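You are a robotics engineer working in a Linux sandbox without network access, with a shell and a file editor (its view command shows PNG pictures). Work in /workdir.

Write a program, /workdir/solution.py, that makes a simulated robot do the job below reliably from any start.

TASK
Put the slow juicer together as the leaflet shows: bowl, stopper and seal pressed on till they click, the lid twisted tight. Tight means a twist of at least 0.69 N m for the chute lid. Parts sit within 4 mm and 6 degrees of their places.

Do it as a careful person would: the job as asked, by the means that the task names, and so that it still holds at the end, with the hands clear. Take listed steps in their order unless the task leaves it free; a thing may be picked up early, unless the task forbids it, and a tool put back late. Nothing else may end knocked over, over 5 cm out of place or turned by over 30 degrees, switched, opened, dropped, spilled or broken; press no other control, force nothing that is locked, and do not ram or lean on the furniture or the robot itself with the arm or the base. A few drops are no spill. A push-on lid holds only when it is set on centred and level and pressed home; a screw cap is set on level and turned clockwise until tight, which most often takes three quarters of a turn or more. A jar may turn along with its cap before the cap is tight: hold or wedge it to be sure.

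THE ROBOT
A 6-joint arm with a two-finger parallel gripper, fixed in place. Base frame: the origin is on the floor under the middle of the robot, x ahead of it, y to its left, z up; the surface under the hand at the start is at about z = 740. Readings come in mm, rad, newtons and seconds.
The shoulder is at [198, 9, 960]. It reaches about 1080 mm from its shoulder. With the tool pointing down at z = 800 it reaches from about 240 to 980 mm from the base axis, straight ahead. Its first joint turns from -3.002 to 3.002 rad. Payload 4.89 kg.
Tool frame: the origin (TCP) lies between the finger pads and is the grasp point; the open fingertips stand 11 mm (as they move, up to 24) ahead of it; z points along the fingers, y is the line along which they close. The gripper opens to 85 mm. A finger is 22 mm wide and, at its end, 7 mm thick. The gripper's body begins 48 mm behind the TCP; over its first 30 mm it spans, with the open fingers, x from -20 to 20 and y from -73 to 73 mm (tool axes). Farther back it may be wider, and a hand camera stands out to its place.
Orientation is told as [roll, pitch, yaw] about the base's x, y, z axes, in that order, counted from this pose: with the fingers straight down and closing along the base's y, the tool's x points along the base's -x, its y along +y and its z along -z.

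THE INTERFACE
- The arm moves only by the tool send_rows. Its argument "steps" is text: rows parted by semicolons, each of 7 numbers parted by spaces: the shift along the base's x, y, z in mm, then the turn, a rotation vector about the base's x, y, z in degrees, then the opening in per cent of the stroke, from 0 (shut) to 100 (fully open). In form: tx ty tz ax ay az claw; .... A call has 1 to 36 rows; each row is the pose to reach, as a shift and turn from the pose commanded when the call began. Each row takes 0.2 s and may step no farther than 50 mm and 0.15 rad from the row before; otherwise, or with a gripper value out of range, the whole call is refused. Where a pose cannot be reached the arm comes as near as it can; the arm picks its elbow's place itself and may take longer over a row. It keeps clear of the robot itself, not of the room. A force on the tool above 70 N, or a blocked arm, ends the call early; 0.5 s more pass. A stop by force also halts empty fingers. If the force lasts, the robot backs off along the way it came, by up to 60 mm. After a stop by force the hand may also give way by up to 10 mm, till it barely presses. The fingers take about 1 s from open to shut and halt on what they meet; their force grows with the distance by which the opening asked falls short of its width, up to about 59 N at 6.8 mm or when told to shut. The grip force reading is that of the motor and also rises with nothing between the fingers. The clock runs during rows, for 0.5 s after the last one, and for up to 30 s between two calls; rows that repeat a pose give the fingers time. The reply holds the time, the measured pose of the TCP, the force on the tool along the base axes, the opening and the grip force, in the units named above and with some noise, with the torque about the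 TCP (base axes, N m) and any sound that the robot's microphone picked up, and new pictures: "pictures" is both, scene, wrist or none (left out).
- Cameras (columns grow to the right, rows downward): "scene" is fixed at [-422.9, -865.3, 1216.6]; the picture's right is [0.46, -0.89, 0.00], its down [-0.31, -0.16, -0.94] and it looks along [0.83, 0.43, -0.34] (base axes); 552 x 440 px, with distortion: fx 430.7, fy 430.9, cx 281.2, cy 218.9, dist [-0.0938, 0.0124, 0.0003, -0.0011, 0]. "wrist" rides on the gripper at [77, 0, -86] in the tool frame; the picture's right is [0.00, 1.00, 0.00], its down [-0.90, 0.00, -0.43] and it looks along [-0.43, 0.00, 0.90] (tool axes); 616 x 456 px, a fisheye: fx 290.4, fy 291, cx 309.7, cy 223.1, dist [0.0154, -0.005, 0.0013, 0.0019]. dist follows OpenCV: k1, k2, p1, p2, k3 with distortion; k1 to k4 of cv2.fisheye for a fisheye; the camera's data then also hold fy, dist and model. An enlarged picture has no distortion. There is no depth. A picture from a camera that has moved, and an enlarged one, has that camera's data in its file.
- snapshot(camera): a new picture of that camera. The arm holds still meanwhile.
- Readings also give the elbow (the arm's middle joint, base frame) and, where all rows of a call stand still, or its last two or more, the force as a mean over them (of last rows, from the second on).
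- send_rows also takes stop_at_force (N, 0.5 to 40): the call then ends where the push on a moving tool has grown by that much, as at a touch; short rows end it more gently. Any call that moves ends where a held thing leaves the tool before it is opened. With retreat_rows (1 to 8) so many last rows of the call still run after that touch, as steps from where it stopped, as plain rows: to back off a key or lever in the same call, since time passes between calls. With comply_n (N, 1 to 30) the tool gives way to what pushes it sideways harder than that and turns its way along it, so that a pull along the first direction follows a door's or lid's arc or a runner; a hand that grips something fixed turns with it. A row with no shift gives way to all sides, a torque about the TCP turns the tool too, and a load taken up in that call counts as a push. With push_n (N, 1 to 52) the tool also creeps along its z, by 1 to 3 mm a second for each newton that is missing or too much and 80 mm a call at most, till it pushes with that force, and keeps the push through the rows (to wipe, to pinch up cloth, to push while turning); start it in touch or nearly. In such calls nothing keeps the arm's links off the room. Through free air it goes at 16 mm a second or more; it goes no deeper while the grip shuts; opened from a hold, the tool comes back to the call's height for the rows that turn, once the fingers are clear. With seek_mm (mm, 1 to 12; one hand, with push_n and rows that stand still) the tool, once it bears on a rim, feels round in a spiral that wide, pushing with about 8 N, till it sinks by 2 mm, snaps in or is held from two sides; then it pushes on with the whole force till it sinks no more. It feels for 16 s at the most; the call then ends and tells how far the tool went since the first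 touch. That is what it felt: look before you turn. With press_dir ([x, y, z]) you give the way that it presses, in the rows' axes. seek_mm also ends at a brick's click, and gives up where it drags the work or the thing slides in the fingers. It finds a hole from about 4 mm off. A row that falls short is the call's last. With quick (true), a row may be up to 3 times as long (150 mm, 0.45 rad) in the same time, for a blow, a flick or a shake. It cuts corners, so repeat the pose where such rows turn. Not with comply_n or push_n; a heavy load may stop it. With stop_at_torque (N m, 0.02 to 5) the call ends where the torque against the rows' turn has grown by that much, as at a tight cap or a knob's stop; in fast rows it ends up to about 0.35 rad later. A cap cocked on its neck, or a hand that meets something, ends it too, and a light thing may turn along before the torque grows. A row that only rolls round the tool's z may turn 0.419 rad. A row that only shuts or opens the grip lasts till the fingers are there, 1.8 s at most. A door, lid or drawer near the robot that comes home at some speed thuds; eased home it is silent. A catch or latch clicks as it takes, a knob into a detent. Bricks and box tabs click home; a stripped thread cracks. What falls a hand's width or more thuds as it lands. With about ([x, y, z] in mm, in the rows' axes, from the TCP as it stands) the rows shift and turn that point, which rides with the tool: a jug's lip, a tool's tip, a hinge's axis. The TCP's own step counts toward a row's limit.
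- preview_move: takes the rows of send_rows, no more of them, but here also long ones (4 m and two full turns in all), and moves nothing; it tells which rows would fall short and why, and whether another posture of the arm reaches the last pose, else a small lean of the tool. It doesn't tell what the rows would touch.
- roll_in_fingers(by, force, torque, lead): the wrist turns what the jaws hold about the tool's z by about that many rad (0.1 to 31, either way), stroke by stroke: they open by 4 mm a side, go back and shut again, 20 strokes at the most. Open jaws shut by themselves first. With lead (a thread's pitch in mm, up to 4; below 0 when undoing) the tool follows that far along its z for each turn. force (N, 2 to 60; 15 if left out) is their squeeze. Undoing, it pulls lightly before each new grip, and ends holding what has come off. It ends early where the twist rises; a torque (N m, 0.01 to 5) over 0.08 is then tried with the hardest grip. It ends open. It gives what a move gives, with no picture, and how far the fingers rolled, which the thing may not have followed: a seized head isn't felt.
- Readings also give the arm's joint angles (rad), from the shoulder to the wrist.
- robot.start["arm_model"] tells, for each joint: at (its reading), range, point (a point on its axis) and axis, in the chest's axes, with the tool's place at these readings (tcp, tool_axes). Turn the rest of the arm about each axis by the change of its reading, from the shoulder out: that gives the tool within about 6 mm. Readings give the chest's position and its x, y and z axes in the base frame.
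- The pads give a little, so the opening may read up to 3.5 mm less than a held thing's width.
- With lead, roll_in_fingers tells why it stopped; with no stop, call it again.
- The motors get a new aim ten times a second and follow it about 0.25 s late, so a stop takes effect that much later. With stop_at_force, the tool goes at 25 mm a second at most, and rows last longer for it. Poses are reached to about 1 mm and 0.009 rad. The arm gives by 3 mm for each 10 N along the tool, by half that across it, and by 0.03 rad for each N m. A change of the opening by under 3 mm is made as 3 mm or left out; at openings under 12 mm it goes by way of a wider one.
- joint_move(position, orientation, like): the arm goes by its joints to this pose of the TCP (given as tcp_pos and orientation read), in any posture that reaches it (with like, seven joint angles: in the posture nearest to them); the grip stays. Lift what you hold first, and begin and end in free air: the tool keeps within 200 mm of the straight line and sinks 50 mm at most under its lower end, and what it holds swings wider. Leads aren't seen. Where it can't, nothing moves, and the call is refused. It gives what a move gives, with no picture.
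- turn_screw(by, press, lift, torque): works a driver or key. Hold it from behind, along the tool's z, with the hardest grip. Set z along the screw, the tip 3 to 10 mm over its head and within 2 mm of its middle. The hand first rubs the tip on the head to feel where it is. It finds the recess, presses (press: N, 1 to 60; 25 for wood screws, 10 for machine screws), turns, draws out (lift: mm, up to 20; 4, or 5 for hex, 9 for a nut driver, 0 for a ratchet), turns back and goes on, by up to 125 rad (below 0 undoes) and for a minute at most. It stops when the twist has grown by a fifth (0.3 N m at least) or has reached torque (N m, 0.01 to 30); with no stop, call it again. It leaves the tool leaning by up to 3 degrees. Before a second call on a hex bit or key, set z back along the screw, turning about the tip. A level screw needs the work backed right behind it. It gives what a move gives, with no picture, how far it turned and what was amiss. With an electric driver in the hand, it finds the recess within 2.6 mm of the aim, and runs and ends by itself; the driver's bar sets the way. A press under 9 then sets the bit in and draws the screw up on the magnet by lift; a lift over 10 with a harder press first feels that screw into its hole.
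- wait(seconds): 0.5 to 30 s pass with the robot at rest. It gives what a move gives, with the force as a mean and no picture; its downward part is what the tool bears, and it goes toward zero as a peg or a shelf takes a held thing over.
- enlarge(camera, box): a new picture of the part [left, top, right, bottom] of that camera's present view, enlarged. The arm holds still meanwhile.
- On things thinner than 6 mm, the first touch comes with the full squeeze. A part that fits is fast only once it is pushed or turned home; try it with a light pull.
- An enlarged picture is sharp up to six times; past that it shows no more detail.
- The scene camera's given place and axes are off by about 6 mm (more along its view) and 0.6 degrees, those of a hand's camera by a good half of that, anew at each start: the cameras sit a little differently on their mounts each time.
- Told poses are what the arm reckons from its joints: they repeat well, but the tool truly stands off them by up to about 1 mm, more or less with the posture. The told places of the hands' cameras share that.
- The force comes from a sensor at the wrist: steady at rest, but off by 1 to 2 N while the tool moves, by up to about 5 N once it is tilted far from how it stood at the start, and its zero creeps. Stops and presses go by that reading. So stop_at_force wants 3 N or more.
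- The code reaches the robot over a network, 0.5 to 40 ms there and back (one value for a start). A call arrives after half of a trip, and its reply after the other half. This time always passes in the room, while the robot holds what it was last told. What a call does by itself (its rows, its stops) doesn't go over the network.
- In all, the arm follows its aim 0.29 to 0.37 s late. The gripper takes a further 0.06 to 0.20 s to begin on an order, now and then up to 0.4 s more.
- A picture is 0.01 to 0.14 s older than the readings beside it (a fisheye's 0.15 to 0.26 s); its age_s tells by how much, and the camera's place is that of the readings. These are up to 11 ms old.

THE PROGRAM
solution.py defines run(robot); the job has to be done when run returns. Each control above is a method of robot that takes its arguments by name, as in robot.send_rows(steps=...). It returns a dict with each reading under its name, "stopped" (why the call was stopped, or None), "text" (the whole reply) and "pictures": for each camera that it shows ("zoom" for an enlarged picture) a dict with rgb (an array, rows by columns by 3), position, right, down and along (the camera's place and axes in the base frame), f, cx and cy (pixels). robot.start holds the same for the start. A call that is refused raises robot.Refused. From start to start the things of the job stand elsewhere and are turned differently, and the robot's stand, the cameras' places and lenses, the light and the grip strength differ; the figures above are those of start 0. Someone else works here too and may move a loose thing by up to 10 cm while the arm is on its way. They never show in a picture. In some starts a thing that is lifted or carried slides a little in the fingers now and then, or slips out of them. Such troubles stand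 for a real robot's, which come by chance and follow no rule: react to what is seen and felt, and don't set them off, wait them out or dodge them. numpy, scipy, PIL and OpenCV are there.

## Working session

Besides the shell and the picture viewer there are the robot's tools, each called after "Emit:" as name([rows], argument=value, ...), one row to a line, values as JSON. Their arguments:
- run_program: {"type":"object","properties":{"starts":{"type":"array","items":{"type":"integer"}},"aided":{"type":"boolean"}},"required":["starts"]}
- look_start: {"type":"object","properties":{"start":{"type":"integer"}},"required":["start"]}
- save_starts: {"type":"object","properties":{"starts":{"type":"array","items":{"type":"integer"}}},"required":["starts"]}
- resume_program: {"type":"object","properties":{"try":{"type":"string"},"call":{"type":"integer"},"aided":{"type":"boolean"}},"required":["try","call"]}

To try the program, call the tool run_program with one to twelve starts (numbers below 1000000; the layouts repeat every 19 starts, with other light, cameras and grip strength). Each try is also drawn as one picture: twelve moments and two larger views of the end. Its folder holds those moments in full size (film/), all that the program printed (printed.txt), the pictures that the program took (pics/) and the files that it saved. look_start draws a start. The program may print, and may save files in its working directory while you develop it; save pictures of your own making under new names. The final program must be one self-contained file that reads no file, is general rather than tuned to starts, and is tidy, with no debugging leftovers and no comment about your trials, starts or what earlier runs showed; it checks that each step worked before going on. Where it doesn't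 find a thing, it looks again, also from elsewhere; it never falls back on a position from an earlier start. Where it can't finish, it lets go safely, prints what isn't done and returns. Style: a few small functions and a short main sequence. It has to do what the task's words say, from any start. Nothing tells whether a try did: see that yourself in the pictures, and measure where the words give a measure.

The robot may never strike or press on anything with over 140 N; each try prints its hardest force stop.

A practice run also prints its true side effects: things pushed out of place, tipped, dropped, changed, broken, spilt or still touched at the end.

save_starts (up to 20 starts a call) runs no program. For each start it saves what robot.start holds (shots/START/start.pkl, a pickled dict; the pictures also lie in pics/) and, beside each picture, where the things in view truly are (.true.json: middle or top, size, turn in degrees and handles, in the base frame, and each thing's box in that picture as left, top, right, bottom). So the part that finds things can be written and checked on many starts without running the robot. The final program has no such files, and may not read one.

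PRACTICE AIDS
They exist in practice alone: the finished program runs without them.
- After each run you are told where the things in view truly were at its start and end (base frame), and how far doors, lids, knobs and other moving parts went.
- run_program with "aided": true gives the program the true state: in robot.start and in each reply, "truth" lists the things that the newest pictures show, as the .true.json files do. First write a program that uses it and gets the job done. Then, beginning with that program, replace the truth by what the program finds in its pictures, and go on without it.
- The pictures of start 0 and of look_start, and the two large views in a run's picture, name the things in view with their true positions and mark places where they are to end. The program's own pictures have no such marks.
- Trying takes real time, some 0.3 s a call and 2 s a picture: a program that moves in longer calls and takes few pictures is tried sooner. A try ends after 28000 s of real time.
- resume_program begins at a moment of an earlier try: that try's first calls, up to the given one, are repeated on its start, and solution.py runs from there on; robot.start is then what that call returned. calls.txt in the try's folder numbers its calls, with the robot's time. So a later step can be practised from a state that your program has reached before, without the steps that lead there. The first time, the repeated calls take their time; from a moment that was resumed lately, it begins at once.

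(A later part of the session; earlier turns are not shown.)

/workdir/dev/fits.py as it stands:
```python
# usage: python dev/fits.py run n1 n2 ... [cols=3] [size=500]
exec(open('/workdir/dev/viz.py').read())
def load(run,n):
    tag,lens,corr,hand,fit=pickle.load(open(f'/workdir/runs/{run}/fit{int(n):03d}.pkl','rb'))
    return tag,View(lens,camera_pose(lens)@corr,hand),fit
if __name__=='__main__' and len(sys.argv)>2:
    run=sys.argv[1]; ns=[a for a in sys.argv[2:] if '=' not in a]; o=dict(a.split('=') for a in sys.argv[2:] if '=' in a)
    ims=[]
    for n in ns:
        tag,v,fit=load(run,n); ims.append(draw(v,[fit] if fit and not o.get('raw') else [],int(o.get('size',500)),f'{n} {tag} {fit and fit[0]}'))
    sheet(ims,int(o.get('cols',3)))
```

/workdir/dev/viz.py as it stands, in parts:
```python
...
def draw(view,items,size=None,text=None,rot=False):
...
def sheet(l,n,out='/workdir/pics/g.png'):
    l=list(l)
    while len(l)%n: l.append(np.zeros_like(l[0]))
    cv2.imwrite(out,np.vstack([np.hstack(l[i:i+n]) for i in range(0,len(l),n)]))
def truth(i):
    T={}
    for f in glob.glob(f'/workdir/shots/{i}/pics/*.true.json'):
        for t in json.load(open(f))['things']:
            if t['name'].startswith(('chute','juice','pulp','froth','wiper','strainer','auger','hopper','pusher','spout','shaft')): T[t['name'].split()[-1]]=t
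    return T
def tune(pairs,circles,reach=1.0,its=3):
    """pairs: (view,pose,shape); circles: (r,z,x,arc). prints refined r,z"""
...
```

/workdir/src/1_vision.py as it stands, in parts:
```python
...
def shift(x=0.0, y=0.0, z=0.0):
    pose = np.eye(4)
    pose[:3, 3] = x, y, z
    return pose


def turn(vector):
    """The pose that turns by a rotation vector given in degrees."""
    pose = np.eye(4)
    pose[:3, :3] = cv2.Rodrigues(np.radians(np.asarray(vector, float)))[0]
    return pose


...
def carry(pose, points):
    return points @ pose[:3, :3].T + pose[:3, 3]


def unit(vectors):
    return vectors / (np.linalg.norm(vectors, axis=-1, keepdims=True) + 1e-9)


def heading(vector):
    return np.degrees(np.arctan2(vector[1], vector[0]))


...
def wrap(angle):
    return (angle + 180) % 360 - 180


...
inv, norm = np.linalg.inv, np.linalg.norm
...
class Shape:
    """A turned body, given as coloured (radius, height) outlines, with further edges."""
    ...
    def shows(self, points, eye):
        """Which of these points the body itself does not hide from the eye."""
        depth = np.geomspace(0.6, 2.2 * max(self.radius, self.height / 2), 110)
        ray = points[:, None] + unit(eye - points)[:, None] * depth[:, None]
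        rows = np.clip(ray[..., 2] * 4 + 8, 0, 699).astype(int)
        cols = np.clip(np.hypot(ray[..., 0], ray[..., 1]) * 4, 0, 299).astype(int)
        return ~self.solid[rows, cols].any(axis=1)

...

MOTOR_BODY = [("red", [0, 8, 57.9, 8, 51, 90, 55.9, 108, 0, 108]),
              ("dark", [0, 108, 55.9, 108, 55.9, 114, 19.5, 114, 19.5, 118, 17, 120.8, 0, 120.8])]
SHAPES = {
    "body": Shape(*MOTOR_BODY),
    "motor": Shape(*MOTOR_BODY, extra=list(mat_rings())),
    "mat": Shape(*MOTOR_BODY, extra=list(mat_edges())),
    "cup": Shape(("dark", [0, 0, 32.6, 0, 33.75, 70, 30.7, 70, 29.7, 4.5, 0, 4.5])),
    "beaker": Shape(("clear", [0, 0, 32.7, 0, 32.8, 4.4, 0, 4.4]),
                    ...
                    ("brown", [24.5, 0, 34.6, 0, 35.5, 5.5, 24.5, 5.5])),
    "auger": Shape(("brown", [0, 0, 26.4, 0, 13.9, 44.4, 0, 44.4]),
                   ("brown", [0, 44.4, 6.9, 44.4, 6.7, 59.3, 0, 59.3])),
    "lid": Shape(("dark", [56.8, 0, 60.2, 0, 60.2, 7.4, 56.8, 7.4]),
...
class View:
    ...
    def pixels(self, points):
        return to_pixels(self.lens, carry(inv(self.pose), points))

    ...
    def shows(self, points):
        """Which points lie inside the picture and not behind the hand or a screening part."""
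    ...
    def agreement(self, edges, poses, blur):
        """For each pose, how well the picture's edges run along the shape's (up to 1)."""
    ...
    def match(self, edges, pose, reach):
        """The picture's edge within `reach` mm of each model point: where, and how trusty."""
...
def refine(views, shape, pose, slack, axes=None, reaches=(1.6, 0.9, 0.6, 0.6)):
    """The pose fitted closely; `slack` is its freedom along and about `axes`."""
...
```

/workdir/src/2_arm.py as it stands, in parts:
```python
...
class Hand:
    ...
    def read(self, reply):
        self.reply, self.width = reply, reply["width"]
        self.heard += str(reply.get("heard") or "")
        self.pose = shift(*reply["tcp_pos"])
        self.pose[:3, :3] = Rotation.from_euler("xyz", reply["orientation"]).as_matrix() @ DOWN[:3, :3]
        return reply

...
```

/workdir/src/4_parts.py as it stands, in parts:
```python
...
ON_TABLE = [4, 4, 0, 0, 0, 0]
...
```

View /workdir/pics/g.png

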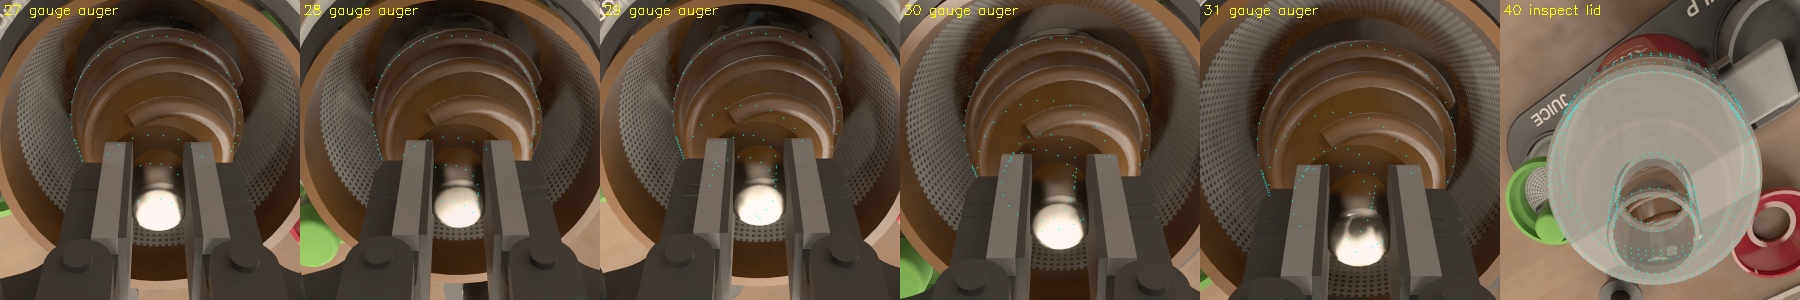

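```bash
cd /workdir; python dev/fits.py 016_start2 40 41 42 43 44 cols=3 size=600
```

```text
(no output)
```

View /workdir/pics/g.png

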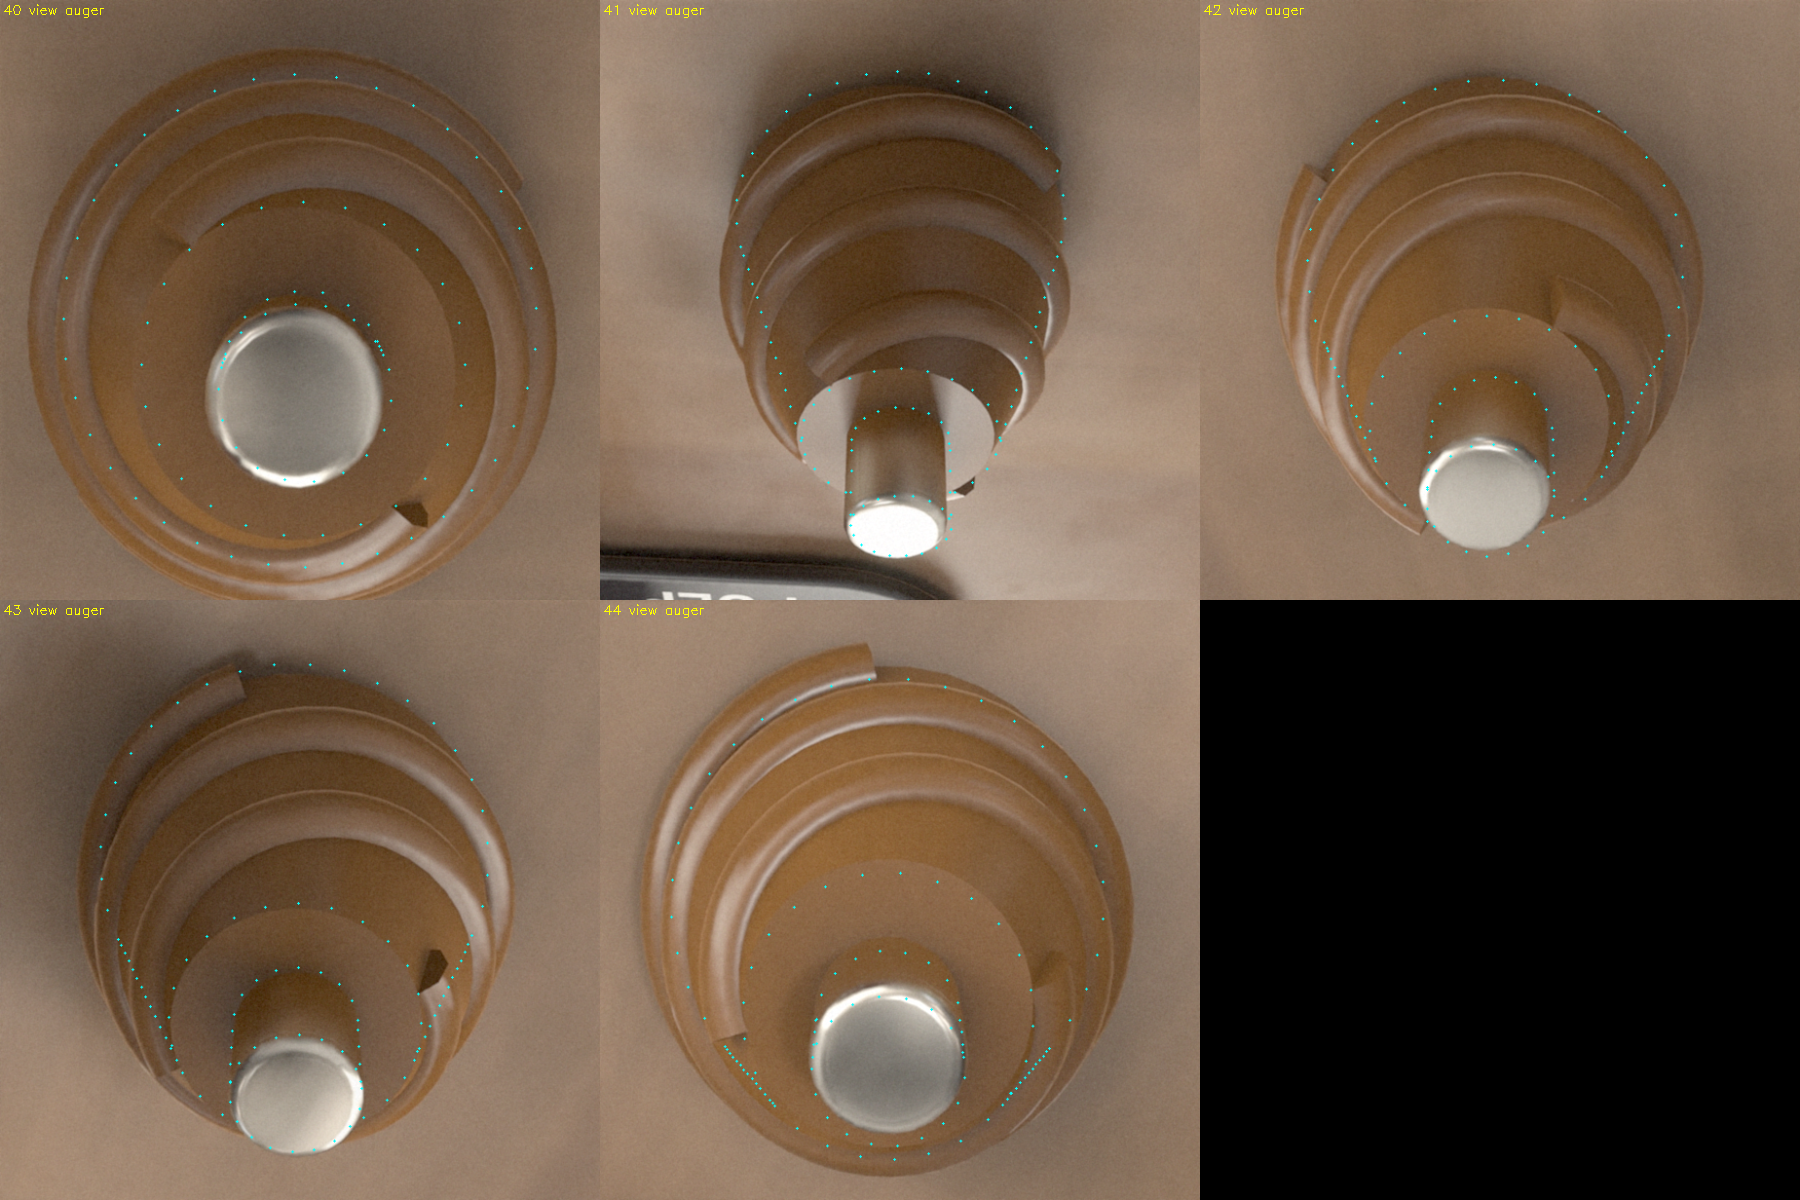

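```bash
cd /workdir; cat > dev/t3.py <<'E'
exec(open('/workdir/dev/fits.py').read().split("if __name__")[0])
T=truth(2); print({k:(v.get('turn') or v.get('turn_deg') or v) for k,v in T.items() if k in('auger','frame','basket')})
V=[load('016_start2',n) for n in range(40,45)]; views=[v for _,v,_ in V]; P0=V[0][2][1]
top=Shape(("brown",[0,40,13.9,40,13.9,44.4,0,44.4]),("brown",[0,44.4,6.9,44.4,6.7,59.3,0,59.3])); top.rims=top.rims[top.rims[:,2]>44]
P=shift(*P0[:3,3]); P=refine(views,top,P,[2,2,0,0,0,0],reaches=(2,1.2,.8))
def helix(r0,z0,r1,z1,a0,a1):
    t=np.linspace(0,1,45); f=lambda t:np.c_[(r0+(r1-r0)*t)*np.cos(np.radians(a0+(a1-a0)*t)),(r0+(r1-r0)*t)*np.sin(np.radians(a0+(a1-a0)*t)),z0+(z1-z0)*t]
    return np.c_[f(t),unit(f(t+.001)-f(t))]
def both(*p): return np.vstack([helix(*p[:4],p[4]+k,p[5]+k) for k in(0,180)])
S=SHAPES['auger'].round
def score(p,blur):
    e=both(*p); s=0
    for v in views:
        ok=S.shows(e[:,:3]*[1.03,1.03,1],carry(inv(P),v.pose[:3,3]))&v.shows(carry(P,e[:,:3])); s+=v.agreement(e[ok],P[None],blur)[0]
    return s/5
# ends by triangulation of hand-picked pixels (600 px pictures)
def tri(obs):
    f=lambda x:np.concatenate([views[i].pixels(carry(P,x[None]))[0]*600/views[i].size-u for i,u in obs]); r=least_squares(f,[0,0,20.]); return round(np.hypot(*r.x[:2]),1),round(r.x[2],1),round(heading(r.x)),np.abs(r.fun).max().round()
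print('top end',tri([(0,(170,230)),(1,(215,365)),(2,(355,305))]),tri([(0,(415,515)),(1,(365,488)),(3,(432,372))]),'low end',tri([(0,(515,188)),(1,(455,178)),(2,(115,172)),(3,(238,80)),(4,(270,60))]))
E
python dev/t3.py
```

```text
{'frame': {'name': 'wiper frame', 'centre': [268.0, -738.0, 770.0], 'size': [104.0, 101.0, 60.0], 'yaw': -13.0, 'tilt': 0, 'foot_top_z': [740.0, 800.0], 'box': [333, 311, 394, 377]}, 'basket': {'name': 'strainer basket', 'centre': [437.0, -795.0, 776.0], 'size': [90.0, 88.0, 73.0], 'yaw': -38.0, 'tilt': 0, 'foot_top_z': [740.0, 813.0], 'box': [389, 266, 435, 317]}, 'auger': {'name': 'auger', 'centre': [476.0, -358.0, 770.0], 'size': [49.0, 57.0, 60.0], 'yaw': -97.0, 'tilt': 0, 'foot_top_z': [740.0, 800.0], 'box': [222, 230, 245, 258]}}
top end (np.float64(15.8), np.float64(41.9), -180, np.float64(4.0)) (np.float64(16.2), np.float64(42.5), 1, np.float64(1.0)) low end (np.float64(10.7), np.float64(-64.3), 11, np.float64(187.0))
```

```bash
cd /workdir; cat >> dev/t3.py <<'E'
print('low',tri([(0,(515,188)),(1,(455,178)),(2,(115,172))]),tri([(3,(238,80)),(4,(270,60))]))
P=P@turn(-97*Z)
from scipy.optimize import minimize
res=[]
for p0 in ([28,2.5,18.2,41,0,457],[24.2,6,14,44,0,457]):
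    p=np.array(p0[:4],float)
    for blur in (.8,.4,0): p=minimize(lambda q:-score([*q,0,457],blur),p,method='Nelder-Mead',options=dict(initial_simplex=np.vstack([p,p+np.eye(4)*.8]),xatol=.03,fatol=1e-3)).x
    print(p.round(2),score([*p,0,457],0)); res.append(both(*p,0,457))
SHAPES['t']=Shape(("brown", [0, 0, 25.9, 0, 13.9, 44.4, 0, 44.4]),("brown", [0, 44.4, 6.9, 44.4, 6.7, 59.3, 0, 59.3]),extra=res)
sheet([draw(v,[('t',P)],450) for v in views[:2]+views[3:]],4)
print(tune([(v,P,S) for v in views],[(26,0,0,(0,360)),(13.9,44.4,0,(0,360)),(6.7,59.3,0,(0,360))]))
E
python dev/t3.py | tail -4
```

```text
low (np.float64(19.6), np.float64(-47.9), 34, np.float64(188.0)) (np.float64(15.5), np.float64(-177.9), -120, np.float64(45.0))
[30.79  5.19 18.68 40.15] 0.44582364095084664
[26.37  9.59 17.51 43.82] 0.3790785929486763
['(26,0)->(26.24,0.11) n55 t0.28 e0.00', '(13.9,44.4)->(13.92,43.94) n113 t0.40 e0.02', '(6.7,59.3)->(6.64,59.13) n90 t0.33 e0.00']
```

View /workdir/pics/g.png

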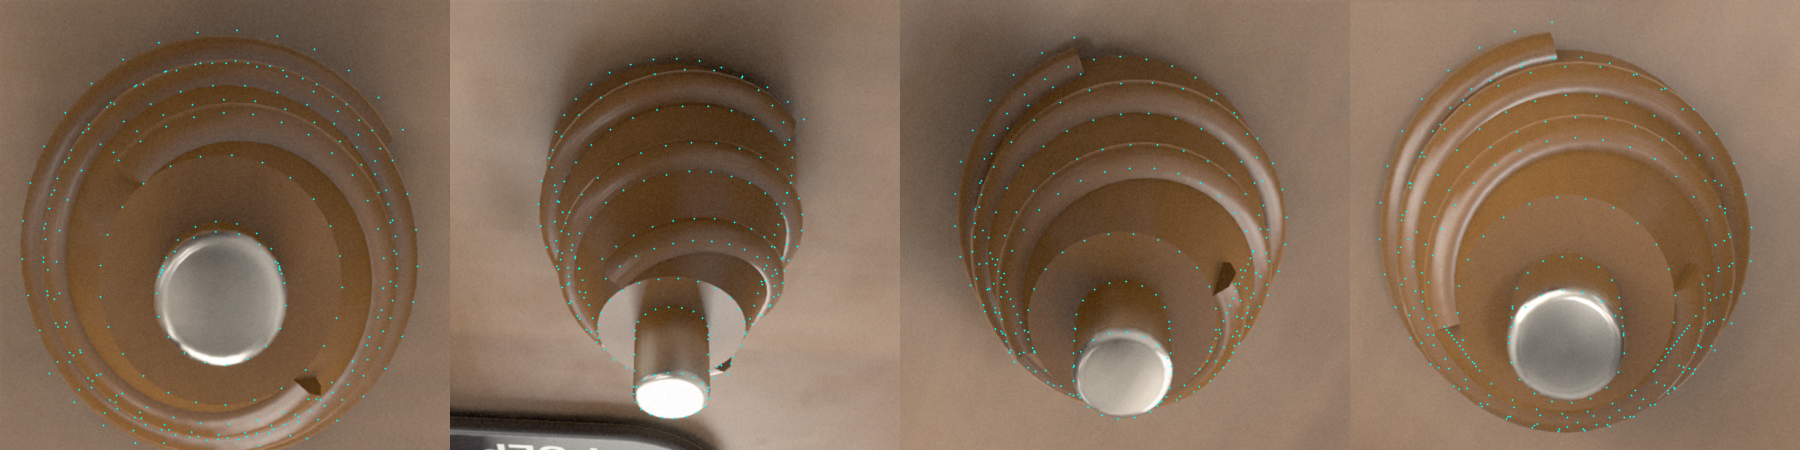

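```bash
cd /workdir; python - <<'E'
exec(open('dev/t3.py').read().split("print('top end'")[0].replace("print({k","({k"))
P=P@turn(-97*Z)
def onz(i,u,z):
    r=least_squares(lambda x:views[i].pixels(carry(P,np.r_[x,z][None]))[0]*600/views[i].size-u,[0,0.]); return round(float(np.hypot(*r.x)),1),round(heading(r.x))
for i,u in [(0,(521,185)),(1,(460,165)),(2,(108,165)),(3,(232,64)),(4,(268,44))]: print(i,carry(inv(P),views[i].pose[:3,3]).round(),[onz(i,u,z) for z in (0,3,6)])
from scipy.optimize import minimize
res=[]
def lsq(p0,a0,a1):
    p=np.array(p0,float)
    for reach in (1.5,1.2,.9,.7,.6):
        e=both(*p,a0,a1); obs=[]
        for v in views:
            ok=S.shows(e[:,:3]*[1.03,1.03,1],carry(inv(P),v.pose[:3,3]))&v.shows(carry(P,e[:,:3])); obs.append((v,ok,*v.match(e[ok],P,reach)))
        p=least_squares(lambda q:np.concatenate([((v.pixels(carry(P,both(*q,a0,a1)[ok,:3]))-f)*w).sum(1) for v,ok,f,w in obs]+[(q-p0)*.05]),p,loss='cauchy',f_scale=.2).x
    return p
rng=np.random.default_rng(0)
for p0 in ([28,3,18,41],[24.5,6,14,44]):
    c=[lsq(np.array(p0)+rng.normal(0,1,4),0,457) for _ in range(12)]; c.sort(key=lambda p:-score([*p,0,457],0))
    for p in c[:3]: print(p.round(2),round(score([*p,0,457],0),2))
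    res.append(both(*c[0],0,457))
SHAPES['t']=Shape(("brown", [0, 0, 25.9, 0, 13.9, 44.4, 0, 44.4]),("brown", [0, 44.4, 6.9, 44.4, 6.7, 59.3, 0, 59.3]),extra=res)
sheet([draw(v,[('t',P)],600) for v in (views[1],views[3],views[4])],3)
E
```

```text
0 [ -8. -12. 186.] [(29.4, 179), (29.0, 179), (28.7, 180)]
1 [-62. -92. 142.] [(28.0, 173), (28.5, 177), (29.2, -179)]
2 [ 38. -55. 172.] [(28.6, 4), (28.7, 2), (28.9, 0)]
3 [-64.  16. 173.] [(28.2, -178), (28.9, -179), (29.5, -179)]
4 [ 40.  -2. 182.] [(29.1, 1), (29.3, 1), (29.5, 0)]
[30.03  2.65 19.54 41.49] 0.38
[26.31  6.99 17.79 39.56] 0.3
[27.74  0.38 20.24 42.17] 0.3
[26.01  3.01 15.61 46.15] 0.31
[26.38  6.21 15.79 43.87] 0.3
[27.17  5.82 14.27 44.49] 0.28
```

View /workdir/pics/g.png

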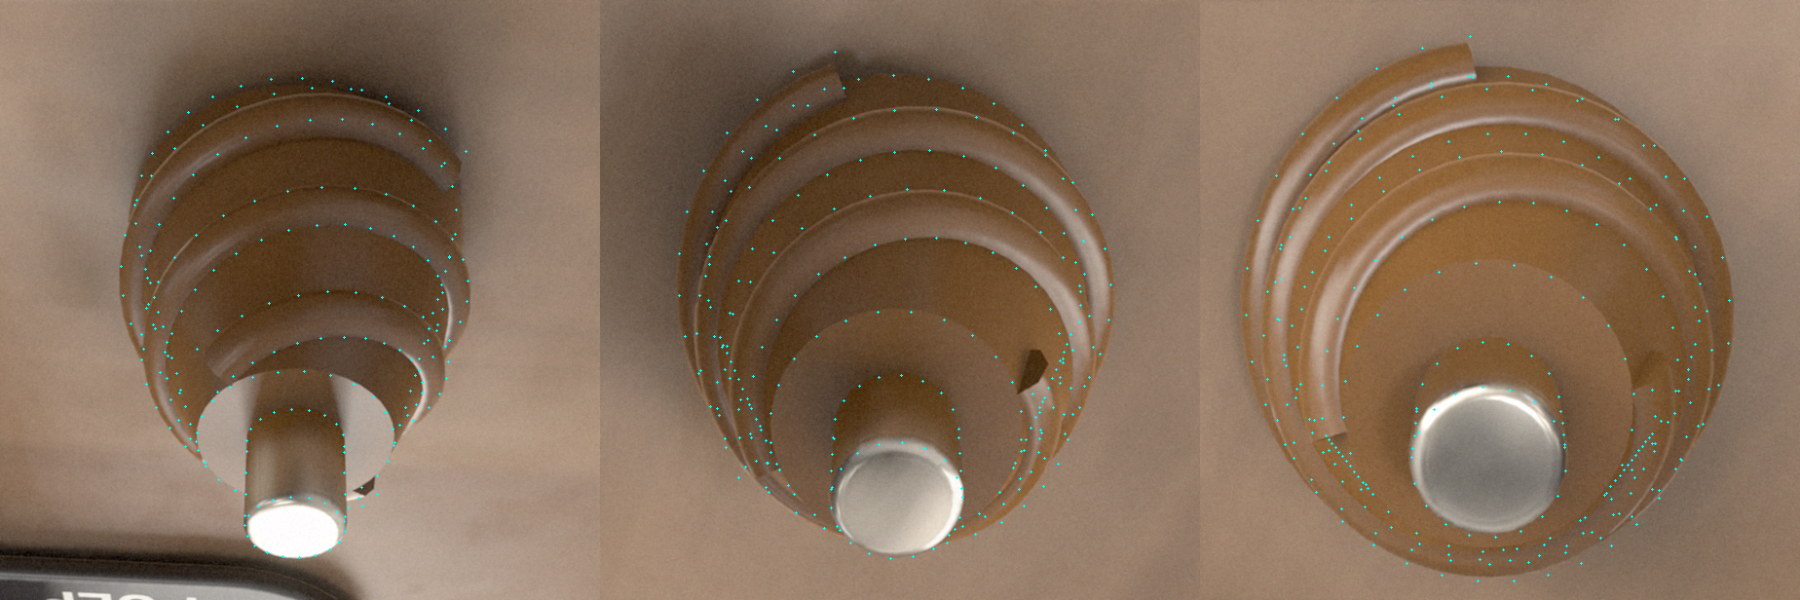

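```bash
cd /workdir; python - <<'E'
exec(open('dev/t3.py').read().split("print('top end'")[0].replace("print({k","({k"))
P=P@turn(-97*Z)
def onz(i,u,z):
    r=least_squares(lambda x:views[i].pixels(carry(P,np.r_[x,z][None]))[0]*600/views[i].size-u,[0,0.]); return np.hypot(*r.x),heading(r.x)
def on(i,u,a_hint):
    z=20
    for _ in range(8):
        r,a=onz(i,u,z); a=a_hint+wrap(2*(a-a_hint))/2; z=4+38*a/457
    return round(a),round(r,1),round(z,1)
# outer edges, top-down views
for i,pts in [(4,[((43,310),90),((67,320),270),((95,320),450),((305,81),180),((305,152),360),((533,310),90),((512,310),270),((300,575),180)]),(0,[((28,340),130),((57,340),310),((300,48),40),((300,79),220),((320,137),400),((556,340),130),((527,360),310)])]:
    print(sorted(tuple(float(x) for x in on(i,u,a)) for u,a in pts))
print(sorted(tuple(float(x) for x in on(i,u,a)) for i,u,a in [(4,(310,124),180),(4,(310,196),360),(4,(138,350),450),(0,(320,114),220),(0,(320,187),400),(0,(496,380),310),(0,(88,340),310),(3,(325,150),180),(3,(325,237),360),(1,(315,137),50),(1,(325,224),230),(1,(340,336),410)]))
print(sorted(tuple(float(x) for x in on(i,u,a)) for i,u,a in [(3,(320,106),180),(3,(325,190),360),(1,(315,93),50),(1,(320,186),230),(1,(340,290),410)]))
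E
```

```text
[(81.0, 28.2, 10.8), (92.0, 28.2, 11.6), (173.0, 26.8, 18.3), (179.0, 26.9, 18.9), (255.0, 23.8, 25.2), (281.0, 24.0, 27.4), (352.0, 21.9, 33.3), (424.0, 20.1, 39.2)]
[(55.0, 28.6, 8.6), (144.0, 27.1, 16.0), (148.0, 26.8, 16.3), (235.0, 24.8, 23.5), (321.0, 22.2, 30.7), (327.0, 21.8, 31.2), (410.0, 19.5, 38.1)]
[(49.0, 22.5, 8.1), (157.0, 22.2, 17.1), (171.0, 22.8, 18.2), (225.0, 19.7, 22.7), (230.0, 22.0, 23.1), (320.0, 19.3, 30.6), (322.0, 19.1, 30.8), (335.0, 17.4, 31.9), (350.0, 18.1, 33.1), (390.0, 13.8, 36.5), (408.0, 15.6, 37.9), (428.0, 15.4, 39.6)]
[(51.0, 28.8, 8.3), (160.0, 26.9, 17.3), (229.0, 25.6, 23.1), (338.0, 22.4, 32.1), (401.0, 21.6, 37.3)]
```

```bash
cd /workdir; python - <<'E'
exec(open('dev/t3.py').read().split("print('top end'")[0].replace("print({k","({k"))
P=P@turn(-97*Z)
O=(("brown", [0, 0, 26.2, 0, 25.4, 11, 23, 22, 19, 33, 13.9, 44, 0, 44]),("brown", [0, 44, 6.9, 44, 6.65, 59.2, 0, 59.2])); S=Shape(*O)
def helix(r0,r1,c,z0,z1,k):
    t=np.linspace(0,1,50); f=lambda t:np.c_[(r0+(r1-r0)*t+4*c*t*(1-t))[:,None]*np.c_[np.cos(np.radians(457*t+k)),np.sin(np.radians(457*t+k))],z0+(z1-z0)*t]
    return np.c_[f(t),unit(f(t+.001)-f(t))]
def both(*p): return np.vstack([helix(*p[:5],k) for k in(0,180)])
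def vis(e,v): return S.shows(e[:,:3]*[1.03,1.03,1],carry(inv(P),v.pose[:3,3]))&v.shows(carry(P,e[:,:3]))
def score(p): e=both(*p); return np.mean([v.agreement(e[vis(e,v)],P[None],0)[0] for v in views])
def lsq(p0):
    p=np.array(p0,float)
    for reach in (1.2,.9,.7,.6,.5):
        e=both(*p); obs=[(v,vis(e,v),*v.match(e[vis(e,v)],P,reach)) for v in views]
        p=least_squares(lambda q:np.concatenate([((v.pixels(carry(P,both(*q)[ok,:3]))-f)*w).sum(1) for v,ok,f,w in obs]+[(q-p0)*.05]),p,loss='cauchy',f_scale=.2).x
    return p
rng=np.random.default_rng(0); res=[]
for p0 in ([29,18.3,1.7,3.5,41],[25.5,14,1.7,7,44]):
    c=[lsq(np.array(p0)+rng.normal(0,.6,5)) for _ in range(12)]; c.sort(key=lambda p:-score(p))
    for p in c[:3]: print(p.round(2),round(score(p),2))
    res.append(both(*c[0]))
SHAPES['t']=Shape(*O,extra=res)
sheet([draw(v,[('t',P)],600) for v in (views[1],views[3],views[4])],3)
E
```

```text
[29.5  17.99  1.38  3.87 40.65] 0.55
[29.48 17.98  1.4   3.91 40.66] 0.55
[29.51 17.99  1.38  3.97 40.52] 0.55
[25.8  13.45  2.19  8.44 44.18] 0.49
[25.82 13.45  2.18  8.5  44.15] 0.49
[25.75 13.5   2.19  8.52 44.2 ] 0.49
```

View /workdir/pics/g.png

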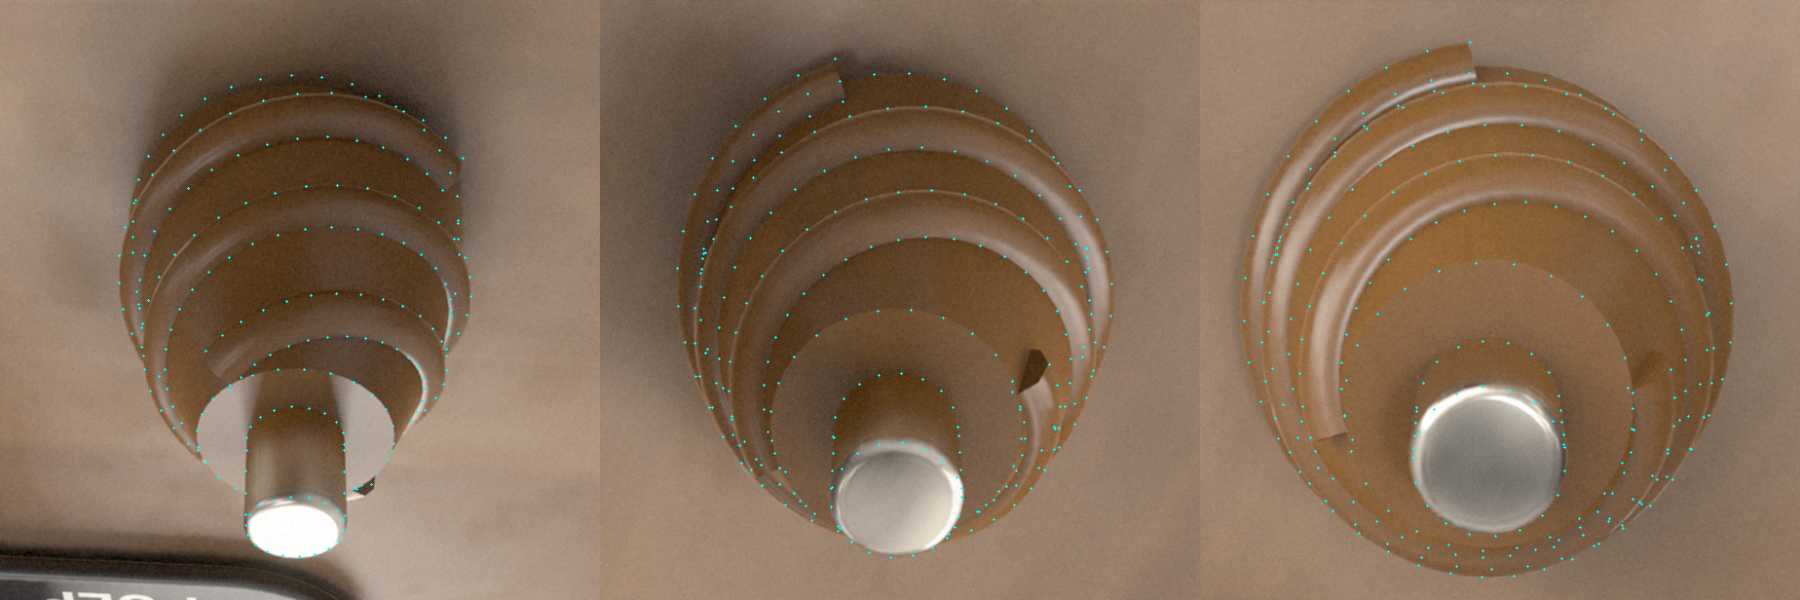

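```bash
cd /workdir; python3 - <<'E'
p='src/1_vision.py'; s=open(p).read()
s=s.replace('''    "auger": Shape(("brown", [0, 0, 26.4, 0, 13.9, 44.4, 0, 44.4]),
                   ("brown", [0, 44.4, 6.9, 44.4, 6.7, 59.3, 0, 59.3])),''','''    "auger": Shape(("brown", [0, 0, 25.6, 0, 25.3, 11, 22.8, 22, 18.8, 33, 13.9, 44, 0, 44]),
                   ("brown", [0, 44, 6.9, 44, 6.65, 59.2, 0, 59.2]), extra=list(auger_edges())),''')
s=s.replace('''MOTOR_BODY =''','''def auger_edges():
    t = np.linspace(0, 1, 50)
    for start, (r0, r1, bulge, z0, z1) in itertools.product(
            (0, 180), ((29.5, 18, 5.5, 3.9, 40.6), (25.8, 13.45, 8.8, 8.5, 44.2))):
        radius, a = r0 + (r1 - r0) * t + bulge * t * (1 - t), np.radians(start + 457 * t)
        points = np.c_[radius * np.cos(a), radius * np.sin(a), z0 + (z1 - z0) * t]
        yield np.c_[points, unit(np.gradient(points, axis=0))]


MOTOR_BODY =''')
open(p,'w').write(s)
E
python - <<'E'
exec(open('/workdir/dev/fits.py').read().split("if __name__")[0])
ims=[]
for name,yaw,ns in (('frame',-13,(30,31,33)),('basket',-38,(35,36,38))):
    V=[load('016_start2',n) for n in ns]; P=refine([v for _,v,_ in V],SHAPES[name],shift(*V[0][2][1][:3,3]),ON_TABLE)@turn(yaw*Z)
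    for _,v,_ in V:
        im=draw(v,[(name,P)],560)
        for a in range(0,360,30):
            u=v.pixels(carry(P,np.array([SHAPES[name].radius*np.cos(np.radians(a)),SHAPES[name].radius*np.sin(np.radians(a)),52 if name=='frame' else 56])))*560/v.size
            cv2.circle(im,np.int32(u),2,(0,0,255),-1); cv2.putText(im,str(a),np.int32(u),0,.4,(0,0,255),1)
        ims.append(im)
sheet(ims,3)
E
```

```text
(no output)
```

View /workdir/pics/g.png

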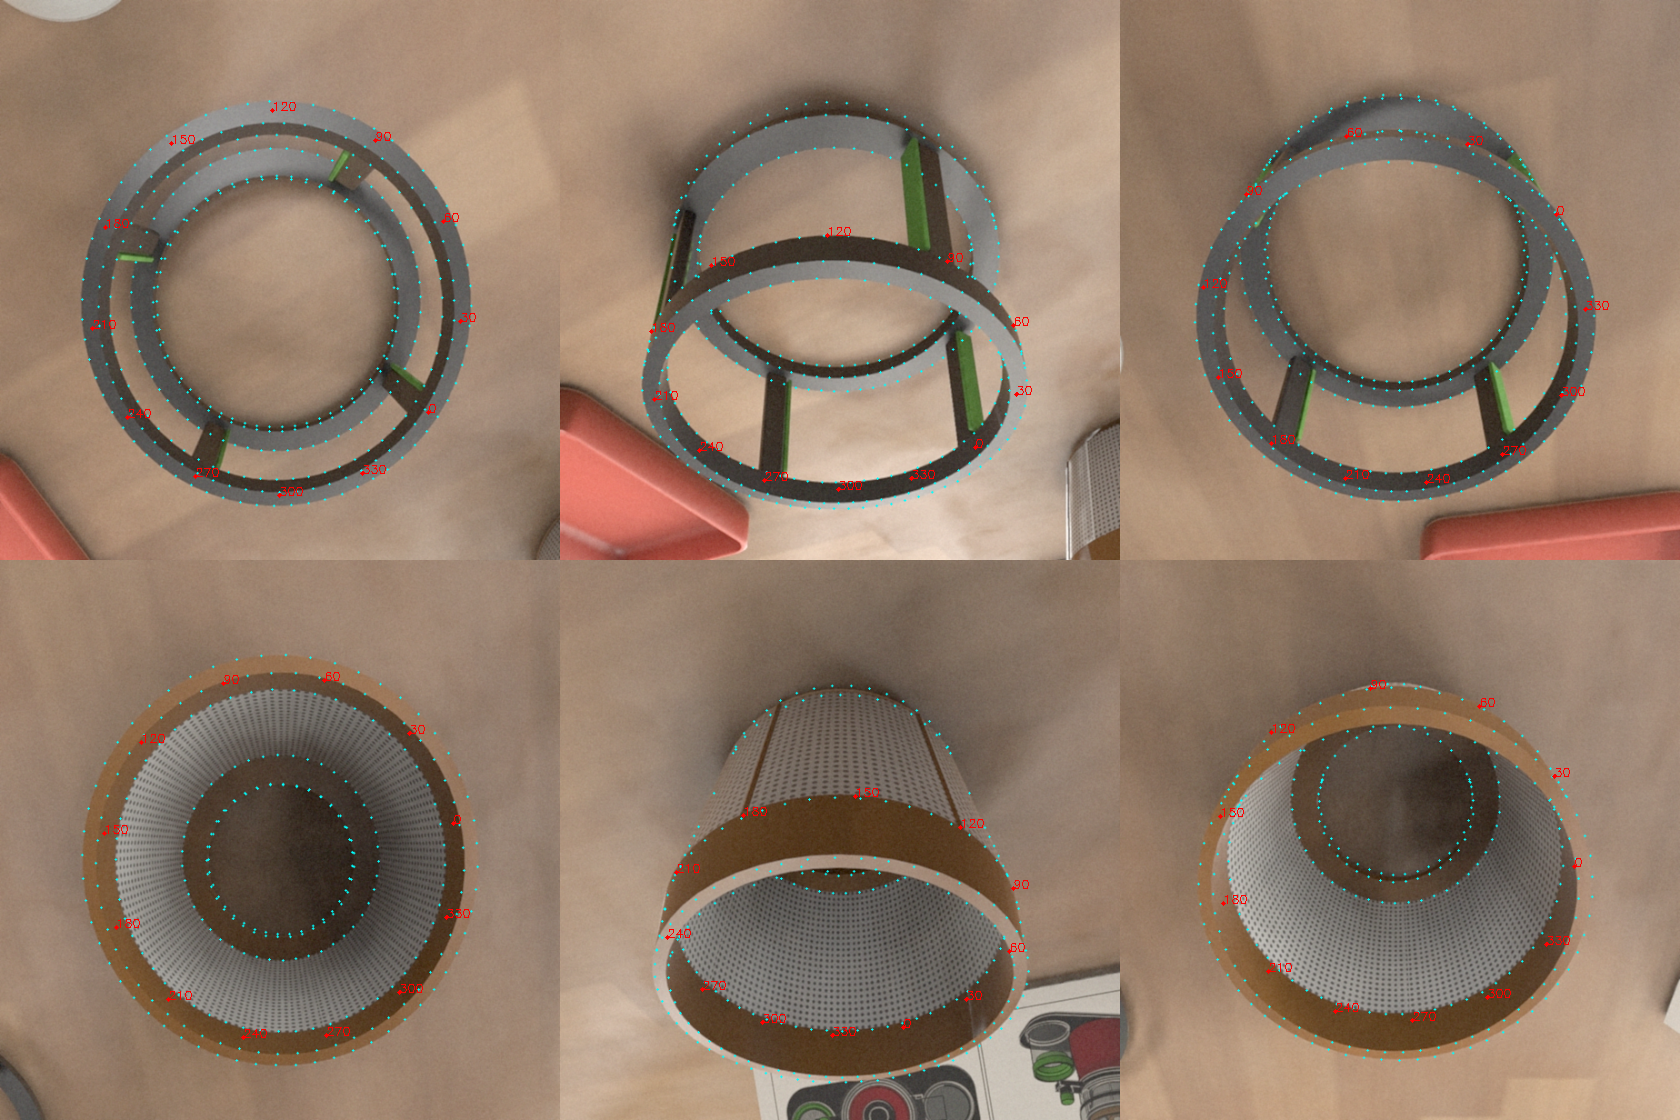

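```bash
cd /workdir; ls; ls dev src; wc -l src/*.py; cat build.sh
```

```text
__pycache__
build.sh
dev
pics
runs
shots
solution.py
src
start0
dev:
base.py
e1.py
e2.py
e3.py
e4.py
fits.py
grid.py
log.py
meas.py
quiet.sh
sv.py
t1.py
t2.py
t3.py
viz.py

src:
1_vision.py
2_arm.py
3_find.py
4_parts.py
5_job.py
  418 src/1_vision.py
  267 src/2_arm.py
   55 src/3_find.py
  152 src/4_parts.py
  294 src/5_job.py
 1186 total
#!/bin/bash
cd /workdir; cat src/[1-9]*.py "$@" > solution.py; python3 -m py_compile solution.py
```

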